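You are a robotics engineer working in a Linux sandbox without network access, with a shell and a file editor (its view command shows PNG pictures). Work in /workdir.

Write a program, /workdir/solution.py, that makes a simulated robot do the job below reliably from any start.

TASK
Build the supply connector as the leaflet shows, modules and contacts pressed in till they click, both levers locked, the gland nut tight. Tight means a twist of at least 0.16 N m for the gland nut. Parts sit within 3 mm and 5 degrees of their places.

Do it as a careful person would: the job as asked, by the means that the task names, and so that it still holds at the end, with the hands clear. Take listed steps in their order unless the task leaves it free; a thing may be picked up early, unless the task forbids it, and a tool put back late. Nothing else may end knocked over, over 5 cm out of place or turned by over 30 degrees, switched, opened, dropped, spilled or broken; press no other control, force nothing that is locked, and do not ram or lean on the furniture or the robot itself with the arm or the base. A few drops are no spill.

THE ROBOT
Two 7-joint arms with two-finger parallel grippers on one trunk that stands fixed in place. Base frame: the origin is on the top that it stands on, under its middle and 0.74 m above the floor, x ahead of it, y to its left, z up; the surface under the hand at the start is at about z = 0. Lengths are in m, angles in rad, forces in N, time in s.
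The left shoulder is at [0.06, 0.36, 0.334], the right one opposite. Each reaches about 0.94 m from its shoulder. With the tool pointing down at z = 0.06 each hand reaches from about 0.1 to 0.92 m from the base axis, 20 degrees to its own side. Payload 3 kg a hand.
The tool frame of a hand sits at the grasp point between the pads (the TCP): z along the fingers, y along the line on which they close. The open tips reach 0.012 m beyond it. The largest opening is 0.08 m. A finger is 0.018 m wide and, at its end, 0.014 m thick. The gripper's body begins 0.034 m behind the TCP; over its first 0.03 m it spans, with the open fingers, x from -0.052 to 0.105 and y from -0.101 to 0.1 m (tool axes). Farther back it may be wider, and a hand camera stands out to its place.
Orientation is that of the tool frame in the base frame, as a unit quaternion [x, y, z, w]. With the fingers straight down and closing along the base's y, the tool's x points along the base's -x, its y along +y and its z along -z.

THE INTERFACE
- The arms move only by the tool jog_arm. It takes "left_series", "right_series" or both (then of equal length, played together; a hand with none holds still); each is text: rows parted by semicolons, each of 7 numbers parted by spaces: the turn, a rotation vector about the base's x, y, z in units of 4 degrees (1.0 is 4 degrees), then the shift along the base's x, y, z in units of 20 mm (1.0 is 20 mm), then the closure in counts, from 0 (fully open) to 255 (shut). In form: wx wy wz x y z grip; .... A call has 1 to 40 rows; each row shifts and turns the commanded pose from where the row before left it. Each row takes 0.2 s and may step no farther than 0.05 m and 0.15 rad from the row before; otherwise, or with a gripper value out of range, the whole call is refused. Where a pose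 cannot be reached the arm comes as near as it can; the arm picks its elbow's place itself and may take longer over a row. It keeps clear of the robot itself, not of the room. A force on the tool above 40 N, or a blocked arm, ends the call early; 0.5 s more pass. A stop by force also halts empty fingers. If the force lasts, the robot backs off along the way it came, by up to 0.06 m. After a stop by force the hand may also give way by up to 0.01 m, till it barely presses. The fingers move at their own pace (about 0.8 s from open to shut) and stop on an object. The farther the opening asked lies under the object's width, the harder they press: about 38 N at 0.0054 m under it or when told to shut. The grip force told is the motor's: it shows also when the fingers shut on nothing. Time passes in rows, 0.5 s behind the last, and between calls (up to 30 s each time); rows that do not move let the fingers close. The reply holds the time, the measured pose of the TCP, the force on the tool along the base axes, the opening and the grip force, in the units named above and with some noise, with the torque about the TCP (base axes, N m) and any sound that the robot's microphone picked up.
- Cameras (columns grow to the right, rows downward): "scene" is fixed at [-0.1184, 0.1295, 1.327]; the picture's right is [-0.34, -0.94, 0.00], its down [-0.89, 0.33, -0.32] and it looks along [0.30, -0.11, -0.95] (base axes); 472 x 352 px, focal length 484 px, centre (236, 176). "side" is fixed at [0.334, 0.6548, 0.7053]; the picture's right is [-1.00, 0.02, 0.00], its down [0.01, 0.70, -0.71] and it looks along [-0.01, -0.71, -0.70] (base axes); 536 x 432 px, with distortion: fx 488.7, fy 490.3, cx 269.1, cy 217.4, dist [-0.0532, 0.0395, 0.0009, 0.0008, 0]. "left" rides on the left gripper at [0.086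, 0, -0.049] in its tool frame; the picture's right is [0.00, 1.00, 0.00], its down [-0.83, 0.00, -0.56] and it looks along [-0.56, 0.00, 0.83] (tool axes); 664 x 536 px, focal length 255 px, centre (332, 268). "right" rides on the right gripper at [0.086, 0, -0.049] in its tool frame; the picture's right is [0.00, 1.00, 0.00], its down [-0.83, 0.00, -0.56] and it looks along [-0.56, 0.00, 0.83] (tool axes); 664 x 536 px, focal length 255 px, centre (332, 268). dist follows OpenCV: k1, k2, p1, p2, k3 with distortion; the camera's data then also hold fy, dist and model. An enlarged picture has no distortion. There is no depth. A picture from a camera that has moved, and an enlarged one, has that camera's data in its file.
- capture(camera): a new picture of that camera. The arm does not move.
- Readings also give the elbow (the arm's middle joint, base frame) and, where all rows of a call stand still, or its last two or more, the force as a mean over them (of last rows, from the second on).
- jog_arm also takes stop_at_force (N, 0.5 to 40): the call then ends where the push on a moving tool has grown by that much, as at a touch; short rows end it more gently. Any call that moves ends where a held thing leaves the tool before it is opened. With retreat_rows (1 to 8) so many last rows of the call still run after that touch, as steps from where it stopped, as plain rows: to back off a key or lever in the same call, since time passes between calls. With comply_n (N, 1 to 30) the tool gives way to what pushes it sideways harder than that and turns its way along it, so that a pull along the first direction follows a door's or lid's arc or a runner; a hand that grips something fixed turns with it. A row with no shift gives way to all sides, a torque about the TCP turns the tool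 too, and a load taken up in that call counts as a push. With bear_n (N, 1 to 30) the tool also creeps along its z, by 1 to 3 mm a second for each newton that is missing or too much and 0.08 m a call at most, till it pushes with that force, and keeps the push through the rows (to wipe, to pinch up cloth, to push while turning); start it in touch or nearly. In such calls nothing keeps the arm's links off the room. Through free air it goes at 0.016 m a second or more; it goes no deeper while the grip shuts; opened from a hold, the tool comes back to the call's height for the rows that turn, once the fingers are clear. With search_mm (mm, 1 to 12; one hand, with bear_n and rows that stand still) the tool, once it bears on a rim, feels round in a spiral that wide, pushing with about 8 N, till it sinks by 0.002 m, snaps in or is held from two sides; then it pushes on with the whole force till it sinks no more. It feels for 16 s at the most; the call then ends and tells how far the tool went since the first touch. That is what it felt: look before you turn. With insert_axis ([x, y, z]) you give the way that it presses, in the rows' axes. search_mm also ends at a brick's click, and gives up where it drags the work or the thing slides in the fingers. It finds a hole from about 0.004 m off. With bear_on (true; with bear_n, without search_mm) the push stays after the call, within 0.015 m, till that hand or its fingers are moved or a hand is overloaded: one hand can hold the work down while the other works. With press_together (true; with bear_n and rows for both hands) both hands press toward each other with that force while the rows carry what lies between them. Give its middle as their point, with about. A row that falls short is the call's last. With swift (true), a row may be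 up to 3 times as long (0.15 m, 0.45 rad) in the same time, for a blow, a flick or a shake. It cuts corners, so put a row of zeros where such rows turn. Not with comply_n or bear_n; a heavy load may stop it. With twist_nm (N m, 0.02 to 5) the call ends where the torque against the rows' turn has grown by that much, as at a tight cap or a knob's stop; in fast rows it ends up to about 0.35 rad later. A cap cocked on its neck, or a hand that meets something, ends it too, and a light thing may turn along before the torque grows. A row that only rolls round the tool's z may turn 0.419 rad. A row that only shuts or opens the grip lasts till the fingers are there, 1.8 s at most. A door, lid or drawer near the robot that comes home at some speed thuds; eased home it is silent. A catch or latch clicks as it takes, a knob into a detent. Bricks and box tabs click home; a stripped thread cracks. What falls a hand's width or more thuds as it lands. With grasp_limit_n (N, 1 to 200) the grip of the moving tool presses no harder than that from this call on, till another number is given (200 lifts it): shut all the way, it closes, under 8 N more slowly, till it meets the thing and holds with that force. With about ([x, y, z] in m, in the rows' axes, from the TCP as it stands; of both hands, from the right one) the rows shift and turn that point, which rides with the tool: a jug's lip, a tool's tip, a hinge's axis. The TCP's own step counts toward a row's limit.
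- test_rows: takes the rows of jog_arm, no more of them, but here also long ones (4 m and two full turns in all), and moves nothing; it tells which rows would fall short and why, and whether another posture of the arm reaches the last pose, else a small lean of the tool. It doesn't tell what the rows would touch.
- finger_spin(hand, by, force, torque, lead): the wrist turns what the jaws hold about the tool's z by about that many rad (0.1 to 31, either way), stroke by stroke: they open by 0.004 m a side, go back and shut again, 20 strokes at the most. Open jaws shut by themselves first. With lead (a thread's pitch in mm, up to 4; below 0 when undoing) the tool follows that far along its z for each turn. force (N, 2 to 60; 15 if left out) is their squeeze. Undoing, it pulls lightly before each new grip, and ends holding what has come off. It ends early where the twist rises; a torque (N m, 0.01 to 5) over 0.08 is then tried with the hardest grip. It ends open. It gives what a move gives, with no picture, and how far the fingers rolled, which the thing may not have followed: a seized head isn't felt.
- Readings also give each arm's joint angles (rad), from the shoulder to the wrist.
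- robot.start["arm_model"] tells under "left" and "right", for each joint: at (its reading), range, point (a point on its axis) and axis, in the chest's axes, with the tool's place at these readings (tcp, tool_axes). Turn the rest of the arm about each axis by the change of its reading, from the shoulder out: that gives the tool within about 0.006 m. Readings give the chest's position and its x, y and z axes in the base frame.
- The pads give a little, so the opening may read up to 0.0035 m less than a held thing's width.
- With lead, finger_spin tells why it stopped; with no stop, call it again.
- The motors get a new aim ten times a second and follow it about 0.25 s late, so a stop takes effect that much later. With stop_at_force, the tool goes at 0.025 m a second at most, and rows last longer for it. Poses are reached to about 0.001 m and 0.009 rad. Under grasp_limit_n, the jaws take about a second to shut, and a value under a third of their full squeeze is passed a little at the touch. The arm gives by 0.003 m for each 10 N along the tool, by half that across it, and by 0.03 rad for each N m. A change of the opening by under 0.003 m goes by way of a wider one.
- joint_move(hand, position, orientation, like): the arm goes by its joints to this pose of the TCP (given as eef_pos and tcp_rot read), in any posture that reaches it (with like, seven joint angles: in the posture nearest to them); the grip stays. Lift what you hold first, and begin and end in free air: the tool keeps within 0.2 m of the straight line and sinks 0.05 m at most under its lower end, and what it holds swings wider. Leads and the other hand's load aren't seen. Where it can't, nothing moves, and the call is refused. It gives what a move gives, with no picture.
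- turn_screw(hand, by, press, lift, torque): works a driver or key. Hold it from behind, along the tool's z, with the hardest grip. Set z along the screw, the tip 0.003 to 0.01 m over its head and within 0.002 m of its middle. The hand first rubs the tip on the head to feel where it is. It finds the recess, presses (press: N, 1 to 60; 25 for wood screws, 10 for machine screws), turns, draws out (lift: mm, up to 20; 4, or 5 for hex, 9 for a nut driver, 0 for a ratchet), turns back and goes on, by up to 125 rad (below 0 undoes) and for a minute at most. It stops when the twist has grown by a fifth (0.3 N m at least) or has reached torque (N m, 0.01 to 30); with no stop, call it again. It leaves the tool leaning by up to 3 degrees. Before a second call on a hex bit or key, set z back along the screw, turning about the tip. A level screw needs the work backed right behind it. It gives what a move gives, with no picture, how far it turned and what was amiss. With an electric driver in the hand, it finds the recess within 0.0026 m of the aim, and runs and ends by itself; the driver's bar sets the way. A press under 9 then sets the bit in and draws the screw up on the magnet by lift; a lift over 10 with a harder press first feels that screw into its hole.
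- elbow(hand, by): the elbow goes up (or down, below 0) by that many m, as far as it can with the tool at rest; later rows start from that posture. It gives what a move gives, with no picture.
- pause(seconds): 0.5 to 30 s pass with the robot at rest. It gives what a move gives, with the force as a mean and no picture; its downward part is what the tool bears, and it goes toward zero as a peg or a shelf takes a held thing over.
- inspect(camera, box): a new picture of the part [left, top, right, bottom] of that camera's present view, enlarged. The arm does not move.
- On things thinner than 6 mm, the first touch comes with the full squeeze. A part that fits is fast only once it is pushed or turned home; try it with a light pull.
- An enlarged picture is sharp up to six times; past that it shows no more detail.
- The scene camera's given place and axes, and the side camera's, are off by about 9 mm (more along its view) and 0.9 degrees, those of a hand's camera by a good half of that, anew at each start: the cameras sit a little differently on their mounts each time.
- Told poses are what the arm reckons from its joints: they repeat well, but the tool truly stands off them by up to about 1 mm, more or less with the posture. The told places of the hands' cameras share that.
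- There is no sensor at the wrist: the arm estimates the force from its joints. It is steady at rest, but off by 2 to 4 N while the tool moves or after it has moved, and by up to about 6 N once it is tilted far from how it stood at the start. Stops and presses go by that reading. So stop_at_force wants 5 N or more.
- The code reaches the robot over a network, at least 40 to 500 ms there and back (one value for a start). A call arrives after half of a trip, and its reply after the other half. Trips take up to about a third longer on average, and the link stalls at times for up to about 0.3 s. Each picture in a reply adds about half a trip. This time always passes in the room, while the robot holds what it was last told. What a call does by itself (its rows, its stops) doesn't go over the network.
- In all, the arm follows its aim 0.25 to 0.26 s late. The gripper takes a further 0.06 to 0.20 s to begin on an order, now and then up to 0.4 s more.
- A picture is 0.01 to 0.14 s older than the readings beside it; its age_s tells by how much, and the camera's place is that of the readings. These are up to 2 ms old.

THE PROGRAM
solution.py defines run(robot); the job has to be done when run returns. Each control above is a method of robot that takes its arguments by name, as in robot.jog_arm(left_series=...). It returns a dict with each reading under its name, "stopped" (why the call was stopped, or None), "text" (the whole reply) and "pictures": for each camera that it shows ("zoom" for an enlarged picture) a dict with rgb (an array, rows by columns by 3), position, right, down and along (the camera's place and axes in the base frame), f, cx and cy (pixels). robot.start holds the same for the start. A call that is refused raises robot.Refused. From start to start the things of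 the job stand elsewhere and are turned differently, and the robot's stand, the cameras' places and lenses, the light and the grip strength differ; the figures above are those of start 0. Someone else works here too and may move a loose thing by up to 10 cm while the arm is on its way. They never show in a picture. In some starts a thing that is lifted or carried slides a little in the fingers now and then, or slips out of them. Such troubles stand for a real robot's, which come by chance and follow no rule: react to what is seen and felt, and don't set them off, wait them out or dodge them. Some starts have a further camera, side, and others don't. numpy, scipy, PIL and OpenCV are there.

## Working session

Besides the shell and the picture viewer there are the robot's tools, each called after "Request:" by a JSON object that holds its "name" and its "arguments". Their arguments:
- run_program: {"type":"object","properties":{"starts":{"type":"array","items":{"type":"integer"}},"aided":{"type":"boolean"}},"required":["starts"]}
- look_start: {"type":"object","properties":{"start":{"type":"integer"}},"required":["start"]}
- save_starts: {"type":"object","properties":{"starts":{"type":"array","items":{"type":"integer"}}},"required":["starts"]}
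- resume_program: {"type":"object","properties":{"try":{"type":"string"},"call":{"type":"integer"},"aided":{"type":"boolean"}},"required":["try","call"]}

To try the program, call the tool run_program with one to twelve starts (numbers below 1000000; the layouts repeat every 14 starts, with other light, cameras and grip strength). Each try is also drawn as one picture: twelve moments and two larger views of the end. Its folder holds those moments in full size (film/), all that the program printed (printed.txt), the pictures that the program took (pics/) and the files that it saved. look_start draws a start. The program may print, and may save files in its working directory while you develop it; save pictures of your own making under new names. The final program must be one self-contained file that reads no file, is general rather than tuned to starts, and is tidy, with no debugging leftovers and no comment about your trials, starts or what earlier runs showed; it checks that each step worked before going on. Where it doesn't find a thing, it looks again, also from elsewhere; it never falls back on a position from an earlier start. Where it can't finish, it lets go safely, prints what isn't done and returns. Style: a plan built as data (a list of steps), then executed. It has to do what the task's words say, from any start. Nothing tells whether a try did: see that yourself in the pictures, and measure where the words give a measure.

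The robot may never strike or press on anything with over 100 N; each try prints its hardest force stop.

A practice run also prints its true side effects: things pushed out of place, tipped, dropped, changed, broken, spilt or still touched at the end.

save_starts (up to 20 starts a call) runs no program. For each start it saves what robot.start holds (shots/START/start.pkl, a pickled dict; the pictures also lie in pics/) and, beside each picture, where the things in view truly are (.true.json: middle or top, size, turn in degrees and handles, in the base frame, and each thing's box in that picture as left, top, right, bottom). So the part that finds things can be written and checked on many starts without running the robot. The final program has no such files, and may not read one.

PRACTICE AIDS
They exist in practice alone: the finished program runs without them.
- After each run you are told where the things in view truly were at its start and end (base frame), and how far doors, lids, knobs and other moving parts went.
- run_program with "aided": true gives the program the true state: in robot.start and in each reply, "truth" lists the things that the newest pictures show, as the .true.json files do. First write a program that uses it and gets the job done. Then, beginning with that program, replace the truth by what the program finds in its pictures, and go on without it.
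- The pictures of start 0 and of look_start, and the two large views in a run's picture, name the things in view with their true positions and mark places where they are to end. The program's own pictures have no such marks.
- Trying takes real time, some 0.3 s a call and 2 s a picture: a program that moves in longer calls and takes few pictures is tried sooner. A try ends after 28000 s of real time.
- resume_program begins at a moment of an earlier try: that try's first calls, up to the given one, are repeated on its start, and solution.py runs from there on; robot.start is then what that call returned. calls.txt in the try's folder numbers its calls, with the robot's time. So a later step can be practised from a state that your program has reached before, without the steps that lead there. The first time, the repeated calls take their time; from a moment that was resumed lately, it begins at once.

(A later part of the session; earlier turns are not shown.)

```bash
cd /workdir && cat src/a_head.py src/b_kin.py src/c_parts.py
```

```text
"""Builds the supply connector shown on the leaflet with a two-armed robot.

The hand cameras are calibrated on the housing, the bench is surveyed, and the
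plan (PLAN, at the end) is carried out step by step. Every part is found by
fitting its shape to the edges in the pictures, is looked at again in the
fingers before it is fitted, and is checked in its place afterwards.
Lengths are in m, angles in rad, unless a name or a comment says otherwise.
"""
from dataclasses import dataclass, field

import cv2
import numpy as np
from scipy import ndimage
from scipy.spatial.transform import Rotation

MM = 1e-3
DEG = np.pi / 180
X, Y, Z = np.eye(3)
HANDS = ("left", "right")


class Trouble(Exception):
    """A try did not work; the step may be tried again."""


# ---------------------------------------------------------------- geometry

def rot(axis, angle):
    """Rotation matrices about a unit axis, for one angle or an array of them."""
    cross = np.cross(np.eye(3), axis)
    angle = np.asarray(angle, float)[..., None, None]
    return np.eye(3) + np.sin(angle) * cross + (1 - np.cos(angle)) * (cross @ cross)


def turn(vector):
    return Rotation.from_rotvec(vector).as_matrix()


def turn_of(matrix):
    return Rotation.from_matrix(matrix).as_rotvec()


def unit(vector):
    return vector / np.maximum(np.linalg.norm(vector, axis=-1, keepdims=True), 1e-12)


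def angle_between(a, b):
    return float(np.arccos(np.clip(unit(a) @ unit(b), -1, 1)))


@dataclass
class Pose:
    p: np.ndarray = field(default_factory=lambda: np.zeros(3))
    R: np.ndarray = field(default_factory=lambda: np.eye(3))

    def __post_init__(self):
        self.p = np.array(self.p, float)

    def __mul__(self, other):
        return Pose(self.p + self.R @ other.p, self.R @ other.R)

    def __call__(self, points):
        return np.asarray(points) @ self.R.T + self.p

    def inv(self):
        return Pose(-self.R.T @ self.p, self.R.T)

    def shifted(self, shift):
        return Pose(self.p + shift, self.R)

    def turned(self, vector, about):
        return Pose(about + turn(vector) @ (self.p - about), turn(vector) @ self.R)

    def gap(self, other):
        """Distance and angle to another pose."""
        return np.linalg.norm(self.p - other.p), np.linalg.norm(turn_of(self.R @ other.R.T))


def pointing_down(yaw, lean=0.0, roll=0.0):
    """Tool axes with the fingers down; lean is about the closing line, roll across it."""
    return rot(Z, yaw) @ rot(Y, np.pi + lean) @ rot(X, roll)


class Solids:
    """Boxes and upright cylinders, each with a pose and half sizes."""

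    def __init__(self, items=()):
        self.items = list(items)
        self.p = np.array([pose.p for pose, _, _ in self.items]).reshape(-1, 3)
        self.R = np.array([pose.R for pose, _, _ in self.items]).reshape(-1, 3, 3)
        self.half = np.array([half for _, half, _ in self.items]).reshape(-1, 3)
        self.round = np.array([is_round for _, _, is_round in self.items], bool)

    def __add__(self, other):
        return Solids(self.items + other.items)

    def placed(self, pose):
        return Solids((pose * own, half, is_round) for own, half, is_round in self.items)

    def distance(self, points, horizon=np.inf):
        """Signed distance of each point to the nearest solid, exact up to the horizon."""
        flat = points.reshape(-1, 3)
        nearest = np.full(len(flat), horizon)
        reach = np.abs(self.R * self.half[:, None]).sum(2) + horizon
        for p, R, half, is_round, extent in zip(self.p, self.R, self.half, self.round, reach):
            near = np.flatnonzero(np.abs(flat[:, 2] - p[2]) < extent[2])
            near = near[(np.abs(flat[near, :2] - p[:2]) < extent[:2]).all(1)]
            if not len(near):
                continue
            local = (flat[near] - p) @ R
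            excess = np.abs(local) - half
            if is_round:
                excess = np.c_[np.hypot(local[:, 0], local[:, 1]) - half[0], excess[:, 2]]
            gap = np.linalg.norm(np.maximum(excess, 0), axis=1) + np.minimum(excess.max(1), 0)
            nearest[near] = np.minimum(nearest[near], gap)
        return nearest.reshape(points.shape[:-1])

    def hide(self, points, eye, shrink=0.3 * MM):
        """Whether a solid lies between each point and the eye."""
        half = self.half[:, None] - shrink
        start = (eye - self.p)[:, None] @ self.R
        ray = (points - eye) @ self.R + 1e-12
        one, other = (-half - start) / ray, (half - start) / ray
        enter, leave = np.minimum(one, other).max(2), np.maximum(one, other).min(2)
        if self.round.any():
            k = self.round
            a, b = (ray[k, :, :2] ** 2).sum(2), (ray[k, :, :2] * start[k, :, :2]).sum(2)
            root = np.sqrt(np.maximum(b * b - a * ((start[k, :, :2] ** 2).sum(2) - half[k, :, 0] ** 2), 0))
            enter[k], leave[k] = np.maximum(enter[k], (-b - root) / a), np.minimum(leave[k], (-b + root) / a)
        return ((enter < leave) & (enter < 1) & (leave > 0)).any(0)

    def near_line(self, a, b, width):
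        """The solids that may come within a width of the line from a to b."""
        along = np.clip((self.p - a) @ (b - a) / max((b - a) @ (b - a), 1e-12), 0, 1)
        gap = np.linalg.norm(a + along[:, None] * (b - a) - self.p, axis=1) - np.linalg.norm(self.half, axis=1)
        return Solids(item for item, is_near in zip(self.items, gap < width) if is_near)


def block(x, y, z):
    """A box from its extents in mm; a single number stands for plus and minus that."""
    low, high = np.array([e if np.ndim(e) else (-e, e) for e in (x, y, z)], float).T * MM
    return Solids([(Pose((low + high) / 2), (high - low) / 2, False)])


def post(radius, z, at=(0, 0)):
    """An upright cylinder, in mm."""
    centre = np.array([*at, (z[0] + z[1]) / 2]) * MM
    return Solids([(Pose(centre), np.array([radius, radius, (z[1] - z[0]) / 2]) * MM, True)])


# -------------------------------------------------------------------- arms

JOINT_LOW = np.array([-2.862, -1.728, -2.862, 0.105, -2.862, -0.576, -3.648])
JOINT_HIGH = np.array([2.862, 1.728, 2.862, 3.037, 2.862, 3.124, 2.077])
SHOULDER = np.array([0.06, -0.36, 0.334])
UPPER_ARM = np.array([0.0825, 0, 0.316])
FOREARM = np.array([-0.0825, 0, 0.384])
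WRIST = np.array([-0.088, 0, 0.2068])
MIRROR = {"right": np.array([1.0, 1, 1]), "left": np.array([1.0, -1, 1])}
CAMERA_TILT = 34.26 * DEG
CAMERA = Pose([0.086, 0, -0.0495], rot(Y, -CAMERA_TILT) @ rot(Z, 90 * DEG))


def beads(a, b, radius, count):
    """Spheres (x, y, z, radius) along a line given in mm."""
    return np.c_[np.linspace(a, b, count), np.full(count, radius)] * MM


LINK_SPHERES = [
    np.r_[beads((0, 0, -190), (0, -35, -75), 57, 3), beads((0, -70, 0), (0, -40, 0), 60, 2)],
    np.r_[beads((0, 70, 0), (0, 40, 0), 60, 2), beads((0, 35, 75), (0, 0, 160), 57, 3)],
    np.r_[beads((0, 0, -110), (0, 0, -70), 57, 2), beads((42, 35, -35), (82, 55, 0), 57, 2)],
    np.r_[beads((0, -55, 0), (-42, -35, 40), 57, 2), beads((-82, 0, 80), (-82, 0, 120), 57, 2)],
    np.r_[beads((0, 0, -230), (0, 15, -205), 56, 2), beads((0, 62, -170), (0, 92, -60), 36, 5),
          beads((0, 80, 0), (0, 50, 0), 52, 2)],
    np.r_[beads((0, 0, 0), (-45, 0, 0), 50, 2), beads((-88, 0, -45), (-88, 0, 25), 48, 3)],
    np.r_[beads((0, 0, -140), (0, 0, -140), 50, 1), beads((0, -72, -115), (0, 72, -115), 33, 4),
          beads((0, -72, -65), (0, 72, -65), 35, 4), beads((-38, 0, -58), (92, 0, -62), 22, 4),
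          beads((0, -45, -8), (0, 45, -8), 22, 4)],
]
LINK_OF = np.concatenate([np.full(len(spheres), link) for link, spheres in enumerate(LINK_SPHERES)])
LINK_RADII = np.concatenate(LINK_SPHERES)[:, 3]
HAND_SPHERES = np.concatenate([
    beads((0, 0, -150), (0, 0, -125), 46, 2), beads((0, -78, -122), (0, 78, -122), 24, 6),
    beads((0, -80, -80), (0, 80, -80), 25, 8), beads((0, -30, -80), (0, 30, -80), 32, 3),
    *[beads((x, -91, -46), (x, 91, -46), 12, 14) for x in (-9, 9)],
    *[beads((-43, y, -68), (-43, y, -51), 11, 2) for y in (-9, 9)],
    beads((35, 0, -86), (70, 0, -72), 9, 3), beads((92, -4, -62), (92, 4, -62), 18, 2)])
FINGER_SPHERES = np.concatenate([
    *[beads((x, y, -2), (x, y, 9), 3.6, 4) for x in (-5.6, 0, 5.6) for y in (3.5, 11)],
    *[beads((x, 13, -8), (x, 20, -21), 5, 4) for x in (-5, 5)], beads((0, 16, -27), (0, 16, -27), 11, 1)])


def link_frames(hand, q):
    """Origins and axes of the six links and the tool for joint angles q (..., 7)."""
    axes, R = [], np.eye(3)
    for joint, axis in enumerate((Z, Y, Z, Y, Z, Y, Z)):
        R = R @ rot(axis, q[..., joint])
        axes.append(R)
    shoulder = np.broadcast_to(SHOULDER, q.shape[:-1] + (3,))
    elbow = shoulder + axes[2] @ UPPER_ARM
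    wrist = elbow + axes[3] @ FOREARM
    origins = [shoulder, shoulder, shoulder + axes[2][..., 2] * UPPER_ARM[2], elbow, wrist, wrist,
               wrist + axes[5] @ WRIST]
    return [(p * MIRROR[hand], R * MIRROR[hand][:, None]) for p, R in zip(origins, axes)]


def tool_frames(hand, q):
    p, R = link_frames(hand, q)[-1]
    return p, R * MIRROR[hand]


def postures(hand, tool, count=90, last_joint=None):
    """Joint angles that put the tool at a pose, for a spread of angles of the last joint."""
    mirror = MIRROR[hand]
    q7 = np.linspace(JOINT_LOW[6], JOINT_HIGH[6], count) if last_joint is None else last_joint
    R6 = (tool.R * np.outer(mirror, mirror)) @ rot(Z, -q7)
    back = np.einsum("nji,nj->ni", R6, SHOULDER - tool.p * mirror + R6 @ WRIST)
    upper, fore = np.linalg.norm(UPPER_ARM), np.linalg.norm(FOREARM)
    cos_elbow = ((back ** 2).sum(1) - upper ** 2 - fore ** 2) / (2 * upper * fore)
    q4 = np.arccos(np.clip(cos_elbow, -1, 1)) + np.arctan2(*UPPER_ARM[::2]) - np.arctan2(*FOREARM[::2])
    seen = -(rot(Y, -q4) @ UPPER_ARM + FOREARM)
    sin_q5 = -back[:, 1] / seen[:, 0]
    valid = (np.abs(cos_elbow) < 1) & (np.abs(sin_q5) < 1)
    near = np.arcsin(np.clip(sin_q5, -1, 1))
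    found = []
    for q5 in (near, np.copysign(np.pi, near) - near):
        q6 = np.arctan2(seen[:, 0] * np.cos(q5), seen[:, 2]) - np.arctan2(back[:, 0], back[:, 2])
        q6 = (q6 + 1) % (2 * np.pi) - 1
        R3 = R6 @ rot(Y, -q6) @ rot(Z, -q5) @ rot(Y, -q4)
        for sign in (1, -1):
            q1 = np.arctan2(sign * R3[:, 1, 2], sign * R3[:, 0, 2])
            q2 = sign * np.arccos(np.clip(R3[:, 2, 2], -1, 1))
            q3 = np.arctan2(sign * R3[:, 2, 1], -sign * R3[:, 2, 0])
            found.append(np.c_[q1, q2, q3, q4, q5, q6, q7][valid])
    q = np.concatenate(found)
    return q[joint_room(q) > 0]


def joint_room(q):
    return np.minimum(q - JOINT_LOW, JOINT_HIGH - q).min(-1)


def follow(hand, q, tool):
    """Moves postures q (n, 7) as little as possible to a nearby tool pose; also tells which got there."""
    q = q.copy()
    twist = MIRROR[hand].prod()
    for _ in range(6):
        frames = link_frames(hand, q)
        p, R = frames[-1][0], frames[-1][1] * MIRROR[hand]
        error = np.c_[tool.p - p, 0.5 * np.cross(R.transpose(0, 2, 1), tool.R.T).sum(1)]
        axes = np.stack([R_[..., k] for (_, R_), k in zip(frames, (2, 1, 2, 1, 2, 1, 2))], 1) * twist
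        levers = p[:, None] - np.stack([origin for origin, _ in frames], 1)
        jacobian = np.concatenate([np.cross(axes, levers), axes], 2)
        normal = jacobian.transpose(0, 2, 1) @ jacobian + 1e-4 * np.eye(6)
        q += np.clip((jacobian @ np.linalg.solve(normal, error[..., None]))[..., 0], -0.3, 0.3)
    return q, (np.linalg.norm(error[:, :3], axis=1) < MM) & (np.linalg.norm(error[:, 3:], axis=1) < 0.01)


def finger_spheres(opening):
    one = FINGER_SPHERES + [0, opening / 2, 0, 0]
    return np.r_[one, one * [1, -1, 1, 1]]


def carried(spheres, p, R):
    """Centres of spheres that ride on frames p (..., 3), R (..., 3, 3)."""
    return p[..., None, :] + spheres[:, :3] @ np.swapaxes(R, -1, -2)


def arm_spheres(frames):
    """Centres (..., n, 3) of the spheres round an arm's links and, roughly, its hand."""
    return np.concatenate([carried(spheres, p, R) for spheres, (p, R) in zip(LINK_SPHERES, frames)], -2)


def robot_body():
    """The arms' feet and the stand between them."""
    mast = Solids([(Pose([-0.085, 0, 0.51], rot(Y, -0.19)), np.array([0.016, 0.016, 0.42]), True)])
    body = post(48, (0, 90)) + block((-110, 69), 26, (84, 108)) + mast
    for side in (360, -360):
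        body += post(70, (0, 60), (60, side)) + post(60, (0, 145), (60, side))
        body += block((-95, 40), (side - 95, side + 95), (0, 20))
        body += block((-85, 30), (side - 65, side + 65), (0, 85))
    return body


# ------------------------------------------------------------------- parts
# Every part has its origin in the middle of its foot and the housing's axes
# when it is fitted: x across the housing, y along it towards the red key.

def outline(x, y, z):
    """The four level edges of a rectangle, in mm."""
    (x0, x1), (y0, y1) = (e if np.ndim(e) else (-e, e) for e in (x, y))
    corners = np.array([[x0, y0, z], [x1, y0, z], [x1, y1, z], [x0, y1, z]])
    return np.stack([corners, np.roll(corners, -1, 0)], 1) * MM


def uprights(lower, upper):
    return np.stack([lower[:, 0], upper[:, 0]], 1)


def cuboid(x, y, z):
    lower, upper = outline(x, y, z[0]), outline(x, y, z[1])
    return np.r_[lower, upper, uprights(lower, upper)]


def polygon(radius, z, sides=24, at=(0, 0), phase=0.0):
    angles = phase + np.arange(sides) * 2 * np.pi / sides
    corners = np.c_[at[0] + radius * np.cos(angles), at[1] + radius * np.sin(angles), np.full(sides, z)]
    return np.stack([corners, np.roll(corners, -1, 0)], 1) * MM


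def walls(outer, inner, z):
    """Four boxes that enclose an opening; outer and inner are half sizes in mm."""
    boxes = Solids()
    for sign in (-1, 1):
        boxes += block(sorted((sign * inner[0], sign * outer[0])), outer[1], z)
        boxes += block(outer[0], sorted((sign * inner[1], sign * outer[1])), z)
    return boxes


@dataclass
class Shape:
    solids: Solids
    edges: np.ndarray
    barrels: tuple = ()     # (radius, z0, z1) in mm of round walls, whose outline depends on the view
    symmetry: int = 2       # how many turns about z leave it the same; 0 for round

    def __post_init__(self):
        corners = self.edges.reshape(-1, 3)
        self.middle = (corners.min(0) + corners.max(0)) / 2
        self.radius = np.linalg.norm(corners - self.middle, axis=1).max()

    def lines(self, eye):
        """The edges and the outlines of the round walls as seen from a point, in the part's own axes."""
        lines = [self.edges]
        for radius, *heights in self.barrels:
            spread = np.arccos(min(1, radius * MM / max(np.hypot(*eye[:2]), MM)))
            for angle in np.arctan2(eye[1], eye[0]) + np.array([-spread, spread]):
                lines.append(np.array([[[radius * np.cos(angle), radius * np.sin(angle), z] for z in heights]]) * MM)
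        return np.concatenate(lines)


MODULES = ("beige module", "blue module", "black module", "green module", "orange module", "white module")
POCKET_PITCH = 20.6 * MM
HOLE_OFFSET = 7.5 * MM


def frame_shape():
    solids = walls((19.3, 64.8), (15.3, 60.8), (0, 16.5)) + block(19.3, 64.8, (0, 3))
    solids += walls((19.3, 64.8), (16.8, 62.3), (0, 18)) + block((-19.3, 0), (64, 72.8), (0, 18))
    edges = [cuboid(19.3, 64.8, (0, 18)), outline(16.7, 62.3, 18), cuboid((-19.3, -0.2), (64.8, 72.8), (0, 18))]
    for y in np.arange(-2, 3) * POCKET_PITCH / MM:
        solids += block(19.3, (y - 1, y + 1), (0, 16.4))
        edges.append(outline(15.3, (y - 1, y + 1), 16.2)[::2])
    return Shape(solids, np.concatenate(edges), symmetry=1)


def housing_shape():
    solids = block(60, 135, (0, 10)) + block(29, 82.6, (0, 34)) + block(27, 80.6, (0, 36)) + block(22, 75, (36, 40))
    solids += walls((23, 76.6), (20, 73.6), (36, 48)) + block((1, 20), (65.6, 73.6), (36, 48))
    solids += block(20, (-73.6, -65.6), (36, 48))
    edges = [outline(60, 135, 8.2), outline(29, 82.6, 10), outline(29, 82.6, 34), outline(27, 80.6, 36),
             outline(23, 76.6, 47.5), outline(20, (-65.6, 73.6), 47.5), outline((1, 20), (65.6, 73.6), 47.5)]
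    edges += [outline((-51.1, -42.3), (y - 8.65, y + 8.65), 10.1) for y in (np.arange(6) - 2.5) * 20.6]
    return Shape(solids, np.concatenate(edges), symmetry=1)


def nut_shape():
    lower, upper = polygon(19.63, 0, 6, phase=30 * DEG), polygon(19.63, 14, 6, phase=30 * DEG)
    solids = post(16, (0, 22)) + post(11, (0, 26))
    for sixth in range(3):
        solids += block(17, 9.8, (0, 14)).placed(Pose(R=rot(Z, sixth * 60 * DEG)))
    return Shape(solids, np.r_[lower, upper, uprights(lower, upper), polygon(6, 26, 16)], (), 6)


def lever_solids(side, angle):
    """One locking lever, raised from its open position by an angle; side is +1 at the key's end."""
    roller = post(7, (-30, 30)).placed(Pose([0, 58 * MM, 3 * MM], rot(Y, 90 * DEG)))
    solids = roller
    for x in ((29, 33.5), (-33.5, -29)):
        solids += block(x, (-6, 60), 7)
        solids += block(x, (0, 38), 4.5).placed(Pose([0, 52 * MM, 4 * MM], rot(X, 134 * DEG)))
    return solids.placed(Pose(R=rot(Z, (1 - side) * 90 * DEG)) * Pose([0, 60 * MM, 23 * MM], rot(X, angle)))


PLAIN_MODULE = Shape(block(15, 9, (0, 36)), cuboid(15, 9, (0, 36)))
SHAPES = {
    "housing": housing_shape(),
    "frame": frame_shape(),
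    "module": PLAIN_MODULE,
    "contact": Shape(post(5.5, (12, 34)) + post(4, (0, 12)),
                     np.r_[polygon(3.6, 34, 12), polygon(5.5, 33.3, 16), polygon(5.5, 12.5, 16), polygon(4, 0.5, 12)],
                     ((5.5, 13, 33), (4, 1, 12)), 0),
    "gasket": Shape(walls((28.6, 82.1), (23.4, 76.9), (0, 6)),
                    np.r_[cuboid(28.6, 82.1, (0, 6)), outline(23.4, 76.9, 4.6), outline(23.4, 76.9, 1.4)]),
    "hood": Shape(block(27.7, 81.2, (0, 63)) + block(25.2, 78.7, (0, 66)) + post(14, (66, 80)),
                  np.r_[cuboid(27.7, 81.2, (0, 63)), outline(24.7, 78.2, 66), polygon(14, 80), polygon(11, 80)],
                  ((14, 67, 79),)),
    "plug": Shape(post(9.4, (0, 23.5)), np.r_[polygon(9.4, 1.2), polygon(9.4, 22.6), polygon(8, 24)],
                  ((9.4, 2, 22),), 0),
    "nut": nut_shape(),
    "rack": Shape(block(20, 45, (0, 5)) + block(9, (13, 31), (0, 17)) + block(9, (-31, -13), (0, 17)),
                  np.concatenate([cuboid(20, 45, (0, 4.5))] + [
                      np.r_[outline(9, (y - 9, y + 9), 17), outline(5.4, (y - 5.4, y + 5.4), 17)] for y in (-22, 22)])),
    "rest": Shape(block(40, (47, 57), (0, 10)) + block(40, (-57, -47), (0, 10)) + block(6, 47, (0, 4)),
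                  np.r_[cuboid(40, (47, 57), (0, 9.5)), cuboid(40, (-57, -47), (0, 9.5)), outline(6, 47, 4)[1::2]]),
    "tray": Shape(block(75, 115, (0, 4)) + walls((75, 115), (71, 111), (0, 12)),
                  np.r_[cuboid(75, 115, (0, 12)), outline(71, 111, 12), outline(71, 111, 4)]),
    "leaflet": Shape(block((0, 6), 210, (0, 297)).placed(Pose(R=rot(Y, 26.8 * DEG))) + block((125, 195), 210, (0, 250)),
                     Pose(R=rot(Y, 26.8 * DEG))(cuboid((0, 0), 210, (0, 297))[[1, 5, 8, 10]]), symmetry=1),
}
```

```bash
cd /workdir && cat src/d_sight.py src/e_paths.py src/f_cell.py
```

```text
# ------------------------------------------------------------------- sight

class View:
    """A picture with the pose of its camera (axes: right, down, along) and what hides parts of it."""

    def __init__(self, picture, mount=None, blinds=None):
        axes = np.array([picture[key] for key in ("right", "down", "along")], float).T
        self.told = Pose(picture["position"], Rotation.from_matrix(axes).as_matrix())
        self.pose = self.told * (mount or Pose())
        self.rgb = np.ascontiguousarray(picture["rgb"])
        self.f, self.centre = picture["f"], np.array([picture["cx"], picture["cy"]]) - 0.5
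        self.size = np.array(self.rgb.shape[1::-1])
        self.blinds = blinds or Solids()
        self.levels = {}

    def project(self, points):
        local = (np.asarray(points) - self.pose.p) @ self.pose.R
        return local[..., :2] / np.maximum(local[..., 2:], 1e-3) * self.f + self.centre

    def rays(self, pixels):
        flat = (np.asarray(pixels, float) - self.centre) / self.f
        return np.concatenate([flat, np.ones_like(flat[..., :1])], -1) @ self.pose.R.T

    def holds(self, points, border=2):
        pixels = self.project(points)
        return ((pixels >= border) & (pixels < self.size - 1 - border)).all(-1)

    def pixel_size(self, point):
        return max((point - self.pose.p) @ self.pose.R[:, 2], 0.02) / self.f

    def sample(self, pixels, level=0):
        """Colours at an array of pixels, from the picture shrunk to a half so many times."""
        if level not in self.levels:
            image = cv2.GaussianBlur(self.rgb, (0, 0), 0.6)
            for _ in range(level):
                image = cv2.pyrDown(image)
            self.levels[level] = image.astype(np.float32)
        if not pixels.size:
            return np.zeros(pixels.shape[:-1] + (3,))
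        grid = (pixels.reshape(len(pixels), -1, 2) / 2 ** level).astype(np.float32)
        colours = cv2.remap(self.levels[level], grid, None, cv2.INTER_LINEAR, borderMode=cv2.BORDER_REPLICATE)
        return colours.reshape(pixels.shape[:-1] + (3,))


class Marks:
    """Short pieces of a shape's edges in one view, each with the picture's edges beside it.

    Offsets across a piece count in steps of `step` pixels. `slope` tells how far
    each piece moves when the shape shifts (three numbers) and turns about its middle (three more).
    """
    STEPS = 12

    def __init__(self, view, shape, pose, others, reach):
        middle = pose(shape.middle)
        pixel = view.pixel_size(middle)
        self.step = max(1.0, reach / pixel / (self.STEPS - 2))
        lines = pose(shape.lines(pose.inv()(view.pose.p)))
        lengths = np.linalg.norm(np.diff(view.project(lines), axis=1)[:, 0], axis=1) * (
            ((lines - view.pose.p) @ view.pose.R[:, 2]).min(1) > 0.01)
        piece = np.clip(shape.radius / pixel / 8, 4 * self.step, 12 * self.step)
        counts = np.minimum(np.ceil(lengths / piece), 60).astype(int)
        self.line = np.repeat(np.arange(len(lines)), counts)
        share = (np.arange(counts.sum()) - (np.cumsum(counts) - counts)[self.line] + 0.5) / counts[self.line]
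        span = (lines[:, 1] - lines[:, 0])[self.line]
        points = lines[self.line, 0] + span * share[:, None]
        screens = shape.solids.placed(pose) + (others + view.blinds).near_line(view.pose.p, middle, shape.radius)
        seen = view.holds(points, 3 * self.step)
        self.total = max(len(points), 1)
        seen[seen] = ~screens.hide(points[seen] + unit(view.pose.p - points[seen]) * 1.5 * MM, view.pose.p)
        self.line, self.points, span = self.line[seen], points[seen], (span / counts[self.line, None])[seen]
        self.pixels = view.project(self.points)
        along = view.project(self.points + span / 2) - view.project(self.points - span / 2)
        self.weight = np.minimum(np.linalg.norm(along, axis=1) / piece, 1)
        self.across = unit(along)[:, ::-1] * [1, -1]
        local = (self.points - view.pose.p) @ view.pose.R
        outward = np.c_[self.across, -(self.across * local[:, :2]).sum(1) / local[:, 2]]
        push = outward * view.f / self.step / local[:, 2:] @ view.pose.R.T
        self.slope = np.c_[push, np.cross(self.points - middle, push)]
        self.strength, self.offset = self.edges_beside(view, along)

    def edges_beside(self, view, along):
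        """Strength (0 to 1) and exact offset of the edge at each step across each piece."""
        offsets = np.arange(-self.STEPS - 2, self.STEPS + 3)
        grid = (self.pixels[:, None, None] + np.linspace(-0.4, 0.4, 7)[:, None, None] * along[:, None, None]
                + offsets[:, None] * self.step * self.across[:, None, None])
        colours = view.sample(grid, int(np.log2(self.step) + 0.3))
        change = (colours[:, :, 2:] - colours[:, :, :-2]) / (colours[:, :, 1:-1].mean((1, 3), keepdims=True) + 40)
        contrast = np.linalg.norm(change.mean(1), axis=2)
        doubt = np.linalg.norm(change.std(1), axis=2)[:, 1:-1] + 0.02
        before, peak, after = contrast[:, :-2], contrast[:, 1:-1], contrast[:, 2:]
        strength = (peak > before) * (peak >= after) * peak ** 2 / (peak ** 2 + (1.5 * doubt) ** 2)
        shift = 0.5 * (after - before) / np.maximum(2 * peak - before - after, 1e-6)
        return strength, offsets[2:-2] + np.clip(shift, -0.5, 0.5)


class Match:
    """The marks of several views as functions of a few common unknowns, each of the order of one."""

    def __init__(self, marks, freedoms):
        self.slope = np.concatenate([m.slope @ freedom for m, freedom in zip(marks, freedoms)])
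        self.strength, self.offset, self.weight = (
            np.concatenate([getattr(m, key) for m in marks]) for key in ("strength", "offset", "weight"))

    def nearness(self, moved, blur):
        return self.strength * np.exp(-0.5 * ((self.offset - moved[:, None]) / blur) ** 2)

    def support(self, values, blur=0.8):
        """For each mark, how well an edge of the picture lies on it (0 to 1)."""
        return self.nearness(self.slope @ values, blur).max(1)

    def search(self, count=3000, keep=4):
        """The best few of many values spread over the whole range."""
        steps = np.arange(-Marks.STEPS - 1, Marks.STEPS + 1.1, 0.5)
        table = np.stack([self.nearness(np.full(len(self.weight), s), 1.0).max(1) for s in steps], 1)
        table = (table * self.weight[:, None]).astype(np.float32)
        values = np.random.default_rng(0).uniform(-1, 1, (count, self.slope.shape[1]))
        values[0] = 0
        columns = np.clip(values @ self.slope.T * 2 + len(steps) / 2, 0, len(steps) - 1).astype(int)
        scores = table[np.arange(len(table)), columns].sum(1)
        return values[np.argsort(-scores)[:keep]]

    def refine(self, values, blurs=(1.5, 1.2, 1.0, 0.8, 0.7, 0.7)):
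        for blur in blurs:
            near = self.nearness(self.slope @ values, blur) ** 2
            aim = (near * self.offset).sum(1) / (near.sum(1) + 1e-12)
            weight = self.weight * near.sum(1) / (near.sum(1) + 0.05) / blur ** 2
            normal = self.slope.T @ (self.slope * weight[:, None]) + np.eye(len(values))
            values = np.linalg.solve(normal, self.slope.T @ (weight * aim))
        return values

    def best(self, wide):
        found = [self.refine(start) for start in (self.search() if wide else [np.zeros(self.slope.shape[1])])]
        return max(found, key=lambda values: self.support(values) @ self.weight)


def freedom(shifts=(), turns=()):
    """The ways in which a part may be off: shifts and turns as vectors, each as long as its range."""
    return np.array([[*shift, 0, 0, 0] for shift in shifts] + [[0, 0, 0, *axis] for axis in turns]).T


def on_the_level(reach, yaw):
    return freedom([X * reach, Y * reach], [Z * yaw])


def moved(pose, shape, twist):
    return pose.turned(twist[3:], pose(shape.middle)).shifted(twist[:3])


@dataclass
class Fit:
    pose: Pose
    share: float        # of the edges that should show, how much does
    amount: float       # how many pieces of edge should show


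def fit_shape(views, shape, pose, ways, others=None, finest=0.0):
    """Moves a shape in the given ways until its edges lie on those of the pictures, from coarse to fine."""
    others = others or Solids()
    reach = 1.2 * np.linalg.norm(np.r_[ways[:3], ways[3:] * shape.radius], axis=0).max()
    scale, wide = 1.0, True
    while True:
        marks = [Marks(view, shape, pose, others, reach * scale) for view in views]
        match = Match(marks, [ways * scale] * len(marks))
        if match.weight.sum() < 2:
            return Fit(pose, 0.0, 0.0)
        values = match.best(wide)
        pose = moved(pose, shape, ways @ values * scale)
        if scale < 1 and (max(m.step for m in marks) == 1 or reach * scale <= finest):
            return Fit(pose, match.support(values) @ match.weight / match.weight.sum(), match.weight.sum())
        scale, wide = scale / 3, max(m.step for m in marks) > 3


# ------------------------------------------------------------------- paths

JOINT_WEIGHT = np.array([1.0, 1.0, 0.8, 1.0, 0.5, 0.5, 0.3])
ROOMY = 0.03


def sphere_gap(a, radii_a, b, radii_b):
    """Smallest gap between two sets of spheres, for each of a number of postures."""
    squares = (a ** 2).sum(-1)[..., None] + (b ** 2).sum(-1)[..., None, :] - 2 * a @ np.swapaxes(b, -1, -2)
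    return (np.sqrt(np.maximum(squares, 0)) - radii_a[:, None] - radii_b).min((-1, -2))


class Space:
    """What one arm has to keep clear of. A slack is the room left beyond the safety margin, up to ROOMY."""

    def __init__(self, hand, things, other_arm, opening, load=None):
        self.hand, self.other_arm, self.opening = hand, other_arm, opening
        self.things, self.body = things, robot_body()
        self.load = np.zeros((0, 4)) if load is None else load

    def solid_slack(self, solids, centres, radii, margin):
        return (solids.distance(centres, radii.max(initial=0) + margin + ROOMY) - radii - margin).min(-1, initial=ROOMY)

    def tool_slack(self, p, R, opening=None):
        fingers = finger_spheres(self.opening if opening is None else opening)
        return np.minimum.reduce([
            self.solid_slack(solids, carried(spheres, p, R), spheres[:, 3], margin) for solids, spheres, margin in (
                (self.things, HAND_SPHERES, 3 * MM), (self.things, np.r_[fingers, self.load], 0.7 * MM),
                (self.body, np.r_[HAND_SPHERES, fingers, self.load], 8 * MM))])

    def arm_slack(self, q):
        centres = arm_spheres(link_frames(self.hand, q))
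        links, outer, moving = (LINK_OF > 0) & (LINK_OF < 6), (LINK_OF > 1) & (LINK_OF < 6), LINK_OF > 0
        inner, far = LINK_OF < 2, LINK_OF > 4
        return np.minimum.reduce([
            self.solid_slack(self.things, centres[:, links], LINK_RADII[links], 15 * MM),
            self.solid_slack(self.body, centres[:, outer], LINK_RADII[outer], 15 * MM),
            sphere_gap(centres[:, moving], LINK_RADII[moving], self.other_arm, LINK_RADII) - 30 * MM,
            sphere_gap(centres[:, inner], LINK_RADII[inner], centres[:, far], LINK_RADII[far]) - 10 * MM,
            (joint_room(q) - 0.04) * 0.2])

    def slack(self, q):
        return np.minimum(self.arm_slack(q), self.tool_slack(*tool_frames(self.hand, q)))

    def postures_along(self, poses):
        """Postures at the last of some poses from which straight moves pass through them all, and their slack."""
        q = postures(self.hand, poses[0], 60)
        slack = np.full(len(q), ROOMY)
        for pose in [poses[0], *stages(poses)]:
            if len(q):
                q, arrived = follow(self.hand, q, pose)
                slack = np.minimum(slack, self.arm_slack(q))
                q, slack = q[arrived & (slack > 0)], slack[arrived & (slack > 0)]
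        return q, slack


def between(a, b, share):
    return Pose(a.p + (b.p - a.p) * share, turn(turn_of(b.R @ a.R.T) * share) @ a.R)


def stages(poses, shift=0.04, angle=0.3):
    """Closely spaced poses along straight moves through some poses, without the first."""
    for a, b in zip(poses, poses[1:]):
        count = int(np.ceil(max(np.divide(a.gap(b), (shift, angle)).max(), 1)))
        yield from (between(a, b, (k + 1) / count) for k in range(count))


def travel(a, b):
    return np.linalg.norm((a - b) * JOINT_WEIGHT, axis=-1)


def find_path(space, start, goals, headroom, tries=40):
    """Postures that lead by straight joint moves from the start to one of the goals, or None.

    Trees grow from both ends until they meet. The tool rises at most by the headroom above the higher end.
    """
    ends = np.r_[[start], goals]
    end_slacks = space.slack(ends) - MM
    ceiling = tool_frames(space.hand, ends)[0][:, 2].max() + headroom

    def free_part(a, b):
        q = np.linspace(a, b, int(np.abs(b - a).max() / 0.03) + 2)
        wanted = np.minimum((end_slacks + 0.025 * travel(q[:, None], ends)).min(1), 0.6 * ROOMY)
        free = (space.slack(q) >= wanted) & (tool_frames(space.hand, q)[0][:, 2] < ceiling)
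        return (b, True) if free.all() else (q[max(free.argmin() - 3, 0)], False)

    def shortened(path):
        last = next(k for k in range(len(path) - 1, 0, -1) if k == 1 or free_part(path[0], path[k])[1])
        return [path[last]] + (shortened(path[last:]) if last < len(path) - 1 else [])

    for goal in goals:
        if free_part(start, goal)[1]:
            return [goal]
    trees = [[[start]], [[goal] for goal in goals]]
    random = np.random.default_rng(tries)
    for attempt in range(tries):
        goal = goals[random.integers(len(goals))]
        aim = start + (goal - start) * random.uniform(0.2, 0.8)
        aim = np.clip(aim + random.normal(0, 0.1 + attempt / 120, 7) / JOINT_WEIGHT ** 0.5, JOINT_LOW, JOINT_HIGH)
        if attempt % 3 < 2:
            p, R = tool_frames(space.hand, aim)
            lifted = Pose([*p[:2], min(ceiling - 0.03, random.uniform(0.15, 0.45))], R)
            aim = np.clip(follow(space.hand, aim[None], lifted)[0][0], JOINT_LOW + 0.15, JOINT_HIGH - 0.15)
        grown = {}
        for side in (attempt % 2, 1 - attempt % 2):
            branch = min(trees[side], key=lambda path: travel(path[-1], aim))
            aim, met = free_part(branch[-1], aim)
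            grown[side] = branch + [aim]
            trees[side].append(grown[side])
        if met:
            return shortened(grown[0] + grown[1][-2::-1])
    return None


def gentle_legs(hand, a, b):
    """Splits a joint move until the tool stays close to the straight line of each leg."""
    p = tool_frames(hand, np.linspace(a, b, 11))[0]
    bulge = np.linalg.norm(p - np.linspace(p[0], p[-1], 11), axis=1).max()
    if bulge < 0.06 and p[:, 2].min() > p[[0, -1], 2].min() - 0.02 and np.abs(b - a).max() < 1.6:
        return [b]
    return gentle_legs(hand, a, (a + b) / 2) + gentle_legs(hand, (a + b) / 2, b)


# ---------------------------------------------------- the robot in its cell

WIDEST = 0.08
REST_POSTURE = np.array([0.0, -0.45, 0.0, 1.6, 0.0, 1.0, 0.0])
PAD_MIDDLE = 3.5 * MM
FINGER_TIP = 12.5 * MM
CLEAR_SIGHT = rot(Y, -16 * DEG) @ Z     # from the camera through the part of its picture that the fingers leave free


@dataclass
class Thing:
    name: str
    kind: str
    pose: Pose
    fitted: bool = False

    @property
    def shape(self):
        return SHAPES[self.kind]

    @property
    def middle(self):
        return self.pose(self.shape.middle)

    def solids(self):
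        return self.shape.solids.placed(self.pose)


def finger_solids(opening):
    half = opening / 2 / MM
    solids = block(21, 101, (-130, -34))
    for side in (-1, 1):
        solids += block(9.5, sorted((side * (half + 0.3), side * (half + 15.5))), (-8, 13))
        solids += block(11, sorted((side * (half + 4), side * (half + 26))), (-34, -6))
    return solids


class Cell:
    """The robot, what it has last been told, and what is known of the things around it."""

    def __init__(self, robot):
        self.robot, self.now = robot, robot.start
        self.things = {}
        self.lever_angles = {1: 0.0, -1: 0.0}
        self.surveyed = False
        self.mounts = {hand: Pose() for hand in HANDS}
        self.aims = {hand: self.tool(hand) for hand in HANDS}
        self.openings = {hand: WIDEST for hand in HANDS}
        self.loads = {hand: None for hand in HANDS}     # a thing and its pose in the tool's axes

    # readings

    def ask(self, control, **arguments):
        self.now = {**self.now, "stopped": None, **getattr(self.robot, control)(**arguments)}
        return self.now

    def tool(self, hand):
        return Pose(self.now[f"{hand}_eef_pos"], Rotation.from_quat(self.now[f"{hand}_tcp_rot"]).as_matrix())

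    def joints(self, hand):
        return np.array(self.now[f"{hand}_joint angles"])

    def opening(self, hand):
        return self.now[f"{hand}_opening"]

    def force(self, hand):
        return np.array(self.now[f"{hand}_contact_force"])

    # what is where

    @property
    def housing(self):
        return self.things["housing"].pose

    def solids(self, without=()):
        """The things on the bench, but for some and those in the hands."""
        skipped = [*without, *(load[0] for load in self.loads.values() if load)]
        solids = Solids(item for thing in self.things.values() if not any(thing is other for other in skipped)
                        for item in thing.solids().items)
        if "housing" in self.things:
            for side, angle in self.lever_angles.items():
                solids += lever_solids(side, angle).placed(self.housing)
        return solids

    def room(self):
        """The bench top, the limits of the work place, and room for whatever has not been seen yet."""
        solids = block(2000, 2000, (-500, 0))
        if "housing" in self.things:
            limits = block((520, 1500), 2000, (0, 2000)) + block(2000, (-1500, -585), (0, 2000))
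            solids += limits.placed(self.housing)
        if not self.surveyed:
            solids += block((-100, 450), 1000, (0, 90)) + block((450, 1000), 1000, (0, 270))
        return solids

    def space(self, hand, without=(), other_at_rest=False):
        other = HANDS[1 - HANDS.index(hand)]
        other_arm = arm_spheres(link_frames(other, REST_POSTURE if other_at_rest else self.joints(other)))
        load = None
        if self.loads[hand]:
            thing, held = self.loads[hand]
            corners = held(np.unique(thing.shape.edges.reshape(-1, 3), axis=0))
            load = np.c_[corners, np.full(len(corners), MM)]
        return Space(hand, self.room() + self.solids(without), other_arm, max(self.opening(hand), 0), load)

    # moves

    def jog(self, hand, poses, speed=0.12, opening=None, rest=0, **options):
        """Straight moves through some poses; returns why the robot stopped short, if it did."""
        if opening is not None:
            self.openings[hand] = opening
        grip = round(255 * (1 - np.clip(self.openings[hand] / WIDEST, 0, 1)))
        path = [self.aims[hand], *stages([self.aims[hand], *poses], 0.2 * speed, min(0.14, 2 * speed))]
        path += path[-1:] * rest
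        rows = [" ".join(f"{number:.5f}" for number in (*turn_of(b.R @ a.R.T) / (4 * DEG), *(b.p - a.p) / 0.02))
                + f" {grip}" for a, b in zip(path, path[1:])]
        for first in range(0, len(rows), 40):
            reply = self.ask("jog_arm", **{f"{hand}_series": ";".join(rows[first:first + 40])}, **options)
            self.aims[hand] = path[min(first + 40, len(rows))]
            stopped = reply["stopped"] or ("out of reach" in reply["text"] and "out of reach")
            if stopped or "bear_n" in options:
                self.aims[hand] = self.tool(hand)
            if stopped:
                return stopped
        return None

    def settle(self, hand, pose, speed=0.12, within=0.3 * MM):
        """Goes to a pose in free air and takes out what friction in the joints leaves of the way."""
        aim = pose
        for _ in range(3):
            stopped = self.jog(hand, [aim], speed)
            if stopped:
                raise Trouble(f"the {hand} hand was stopped: {stopped}")
            tool = self.tool(hand)
            distance, angle = tool.gap(pose)
            if distance < within and angle < within / 0.05:
                return
            aim = Pose(aim.p + pose.p - tool.p, pose.R @ tool.R.T @ aim.R)

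    def set_fingers(self, hand, opening, **options):
        self.jog(hand, [], opening=opening, rest=1, **options)
        return self.opening(hand)

    def go(self, hand, goals):
        """Takes an arm by its joints to one of some postures (the best first), low and clear of everything."""
        space = self.space(hand)
        for headroom, tries in ((0.06, 30), (0.15, 40), (1.0, 250)):
            path = find_path(space, self.joints(hand), goals[:4], headroom, tries)
            if path:
                break
        else:
            raise Trouble(f"no free way for the {hand} arm")
        for a, b in zip([self.joints(hand), *path], path):
            for q in gentle_legs(hand, a, b):
                pose = Pose(*tool_frames(hand, q))
                try:
                    self.ask("joint_move", hand=hand, position=pose.p.tolist(), like=q.tolist(),
                             orientation=Rotation.from_matrix(pose.R).as_quat().tolist())
                except self.robot.Refused as refusal:
                    raise Trouble(f"the {hand} arm cannot go there: {refusal}") from None
                self.aims[hand] = self.tool(hand) if self.now["stopped"] else pose
                if self.now["stopped"]:
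                    raise Trouble(f"the {hand} arm was stopped: {self.now['stopped']}")

    def rest(self, hand):
        if travel(self.joints(hand), REST_POSTURE) > 0.3:
            self.go(hand, REST_POSTURE[None])

    def take_turn(self, hand):
        """Gets the other arm out of the way."""
        self.rest(HANDS[1 - HANDS.index(hand)])

    def ranked(self, hand, q, slack, start=None):
        """Postures and their costs, the handiest first."""
        cost = travel(q, self.joints(hand) if start is None else start) + 2 * (1 - slack / ROOMY) ** 2
        return q[np.argsort(cost)], np.sort(cost)

    # pictures

    def blinds(self, hand):
        """The parts of the robot that may stand in a camera's way."""
        blinds = finger_solids(self.opening(hand)).placed(self.tool(hand)) + robot_body()
        for side in HANDS:
            centres = arm_spheres(link_frames(side, self.joints(side)))
            blinds += Solids((Pose(centre), np.full(3, radius), True)
                             for centre, radius, link in zip(centres, LINK_RADII, LINK_OF) if link < 5 or side != hand)
        return blinds

    def lens(self, hand):
        """The whole view of a hand's camera as it stands, to reckon with; its picture is not a new one."""
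        camera = self.tool(hand) * CAMERA
        place = dict(zip(("right", "down", "along"), camera.R.T), position=camera.p)
        return View({**self.robot.start["pictures"][hand], **place}, self.mounts[hand], self.blinds(hand))

    def look(self, hand, points=None):
        """A new picture from a hand's camera, enlarged so that some points fill it."""
        lens = self.lens(hand)
        if points is None:
            return View(self.ask("capture", camera=hand)["pictures"][hand], self.mounts[hand], lens.blinds)
        pixels = np.clip(lens.project(np.reshape(points, (-1, 3))), 0, lens.size)
        half = lens.size / 2 * np.clip((np.ptp(pixels, axis=0) / lens.size).max(), 1 / 6, 1)
        middle = np.clip((pixels.min(0) + pixels.max(0)) / 2, half, lens.size - half)
        box = [int(round(side)) for side in (*(middle - half), *(middle + half))]
        return View(self.ask("inspect", camera=hand, box=box)["pictures"]["zoom"], self.mounts[hand], lens.blinds)

    def go_and_see(self, hand, point, eyes, yaws=np.arange(-120, 121, 40) * DEG):
        """Puts a camera at the handiest of some places, looking past the fingers at a point."""
        self.take_turn(hand)
        space, best = self.space(hand), None
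        screens = self.solids() + robot_body()
        for eye in eyes:
            if screens.hide((point + unit(eye - point) * 0.035)[None], eye)[0]:
                continue
            for yaw in yaws:
                sight = pointing_down(yaw) @ CLEAR_SIGHT
                R = turn(unit(np.cross(sight, point - eye)) * angle_between(sight, point - eye)) @ pointing_down(yaw)
                tool = Pose(eye - R @ CAMERA.p, R)
                if space.tool_slack(tool.p, tool.R) > 0.012:
                    q, cost = self.ranked(hand, *space.postures_along([tool]))
                    if len(q) and (best is None or cost[0] < best[0]):
                        best = cost[0], q
        if best is None:
            raise Trouble(f"the {hand} camera cannot get there")
        self.go(hand, best[1])


def eyes_round(point, distance, bearings, slants):
    """Places at a distance from a point, at some bearings and slanting from the vertical (in degrees)."""
    return [point + rot(Z, bearing * DEG) @ rot(Y, slant * DEG) @ Z * distance for bearing in bearings for slant in slants]
```

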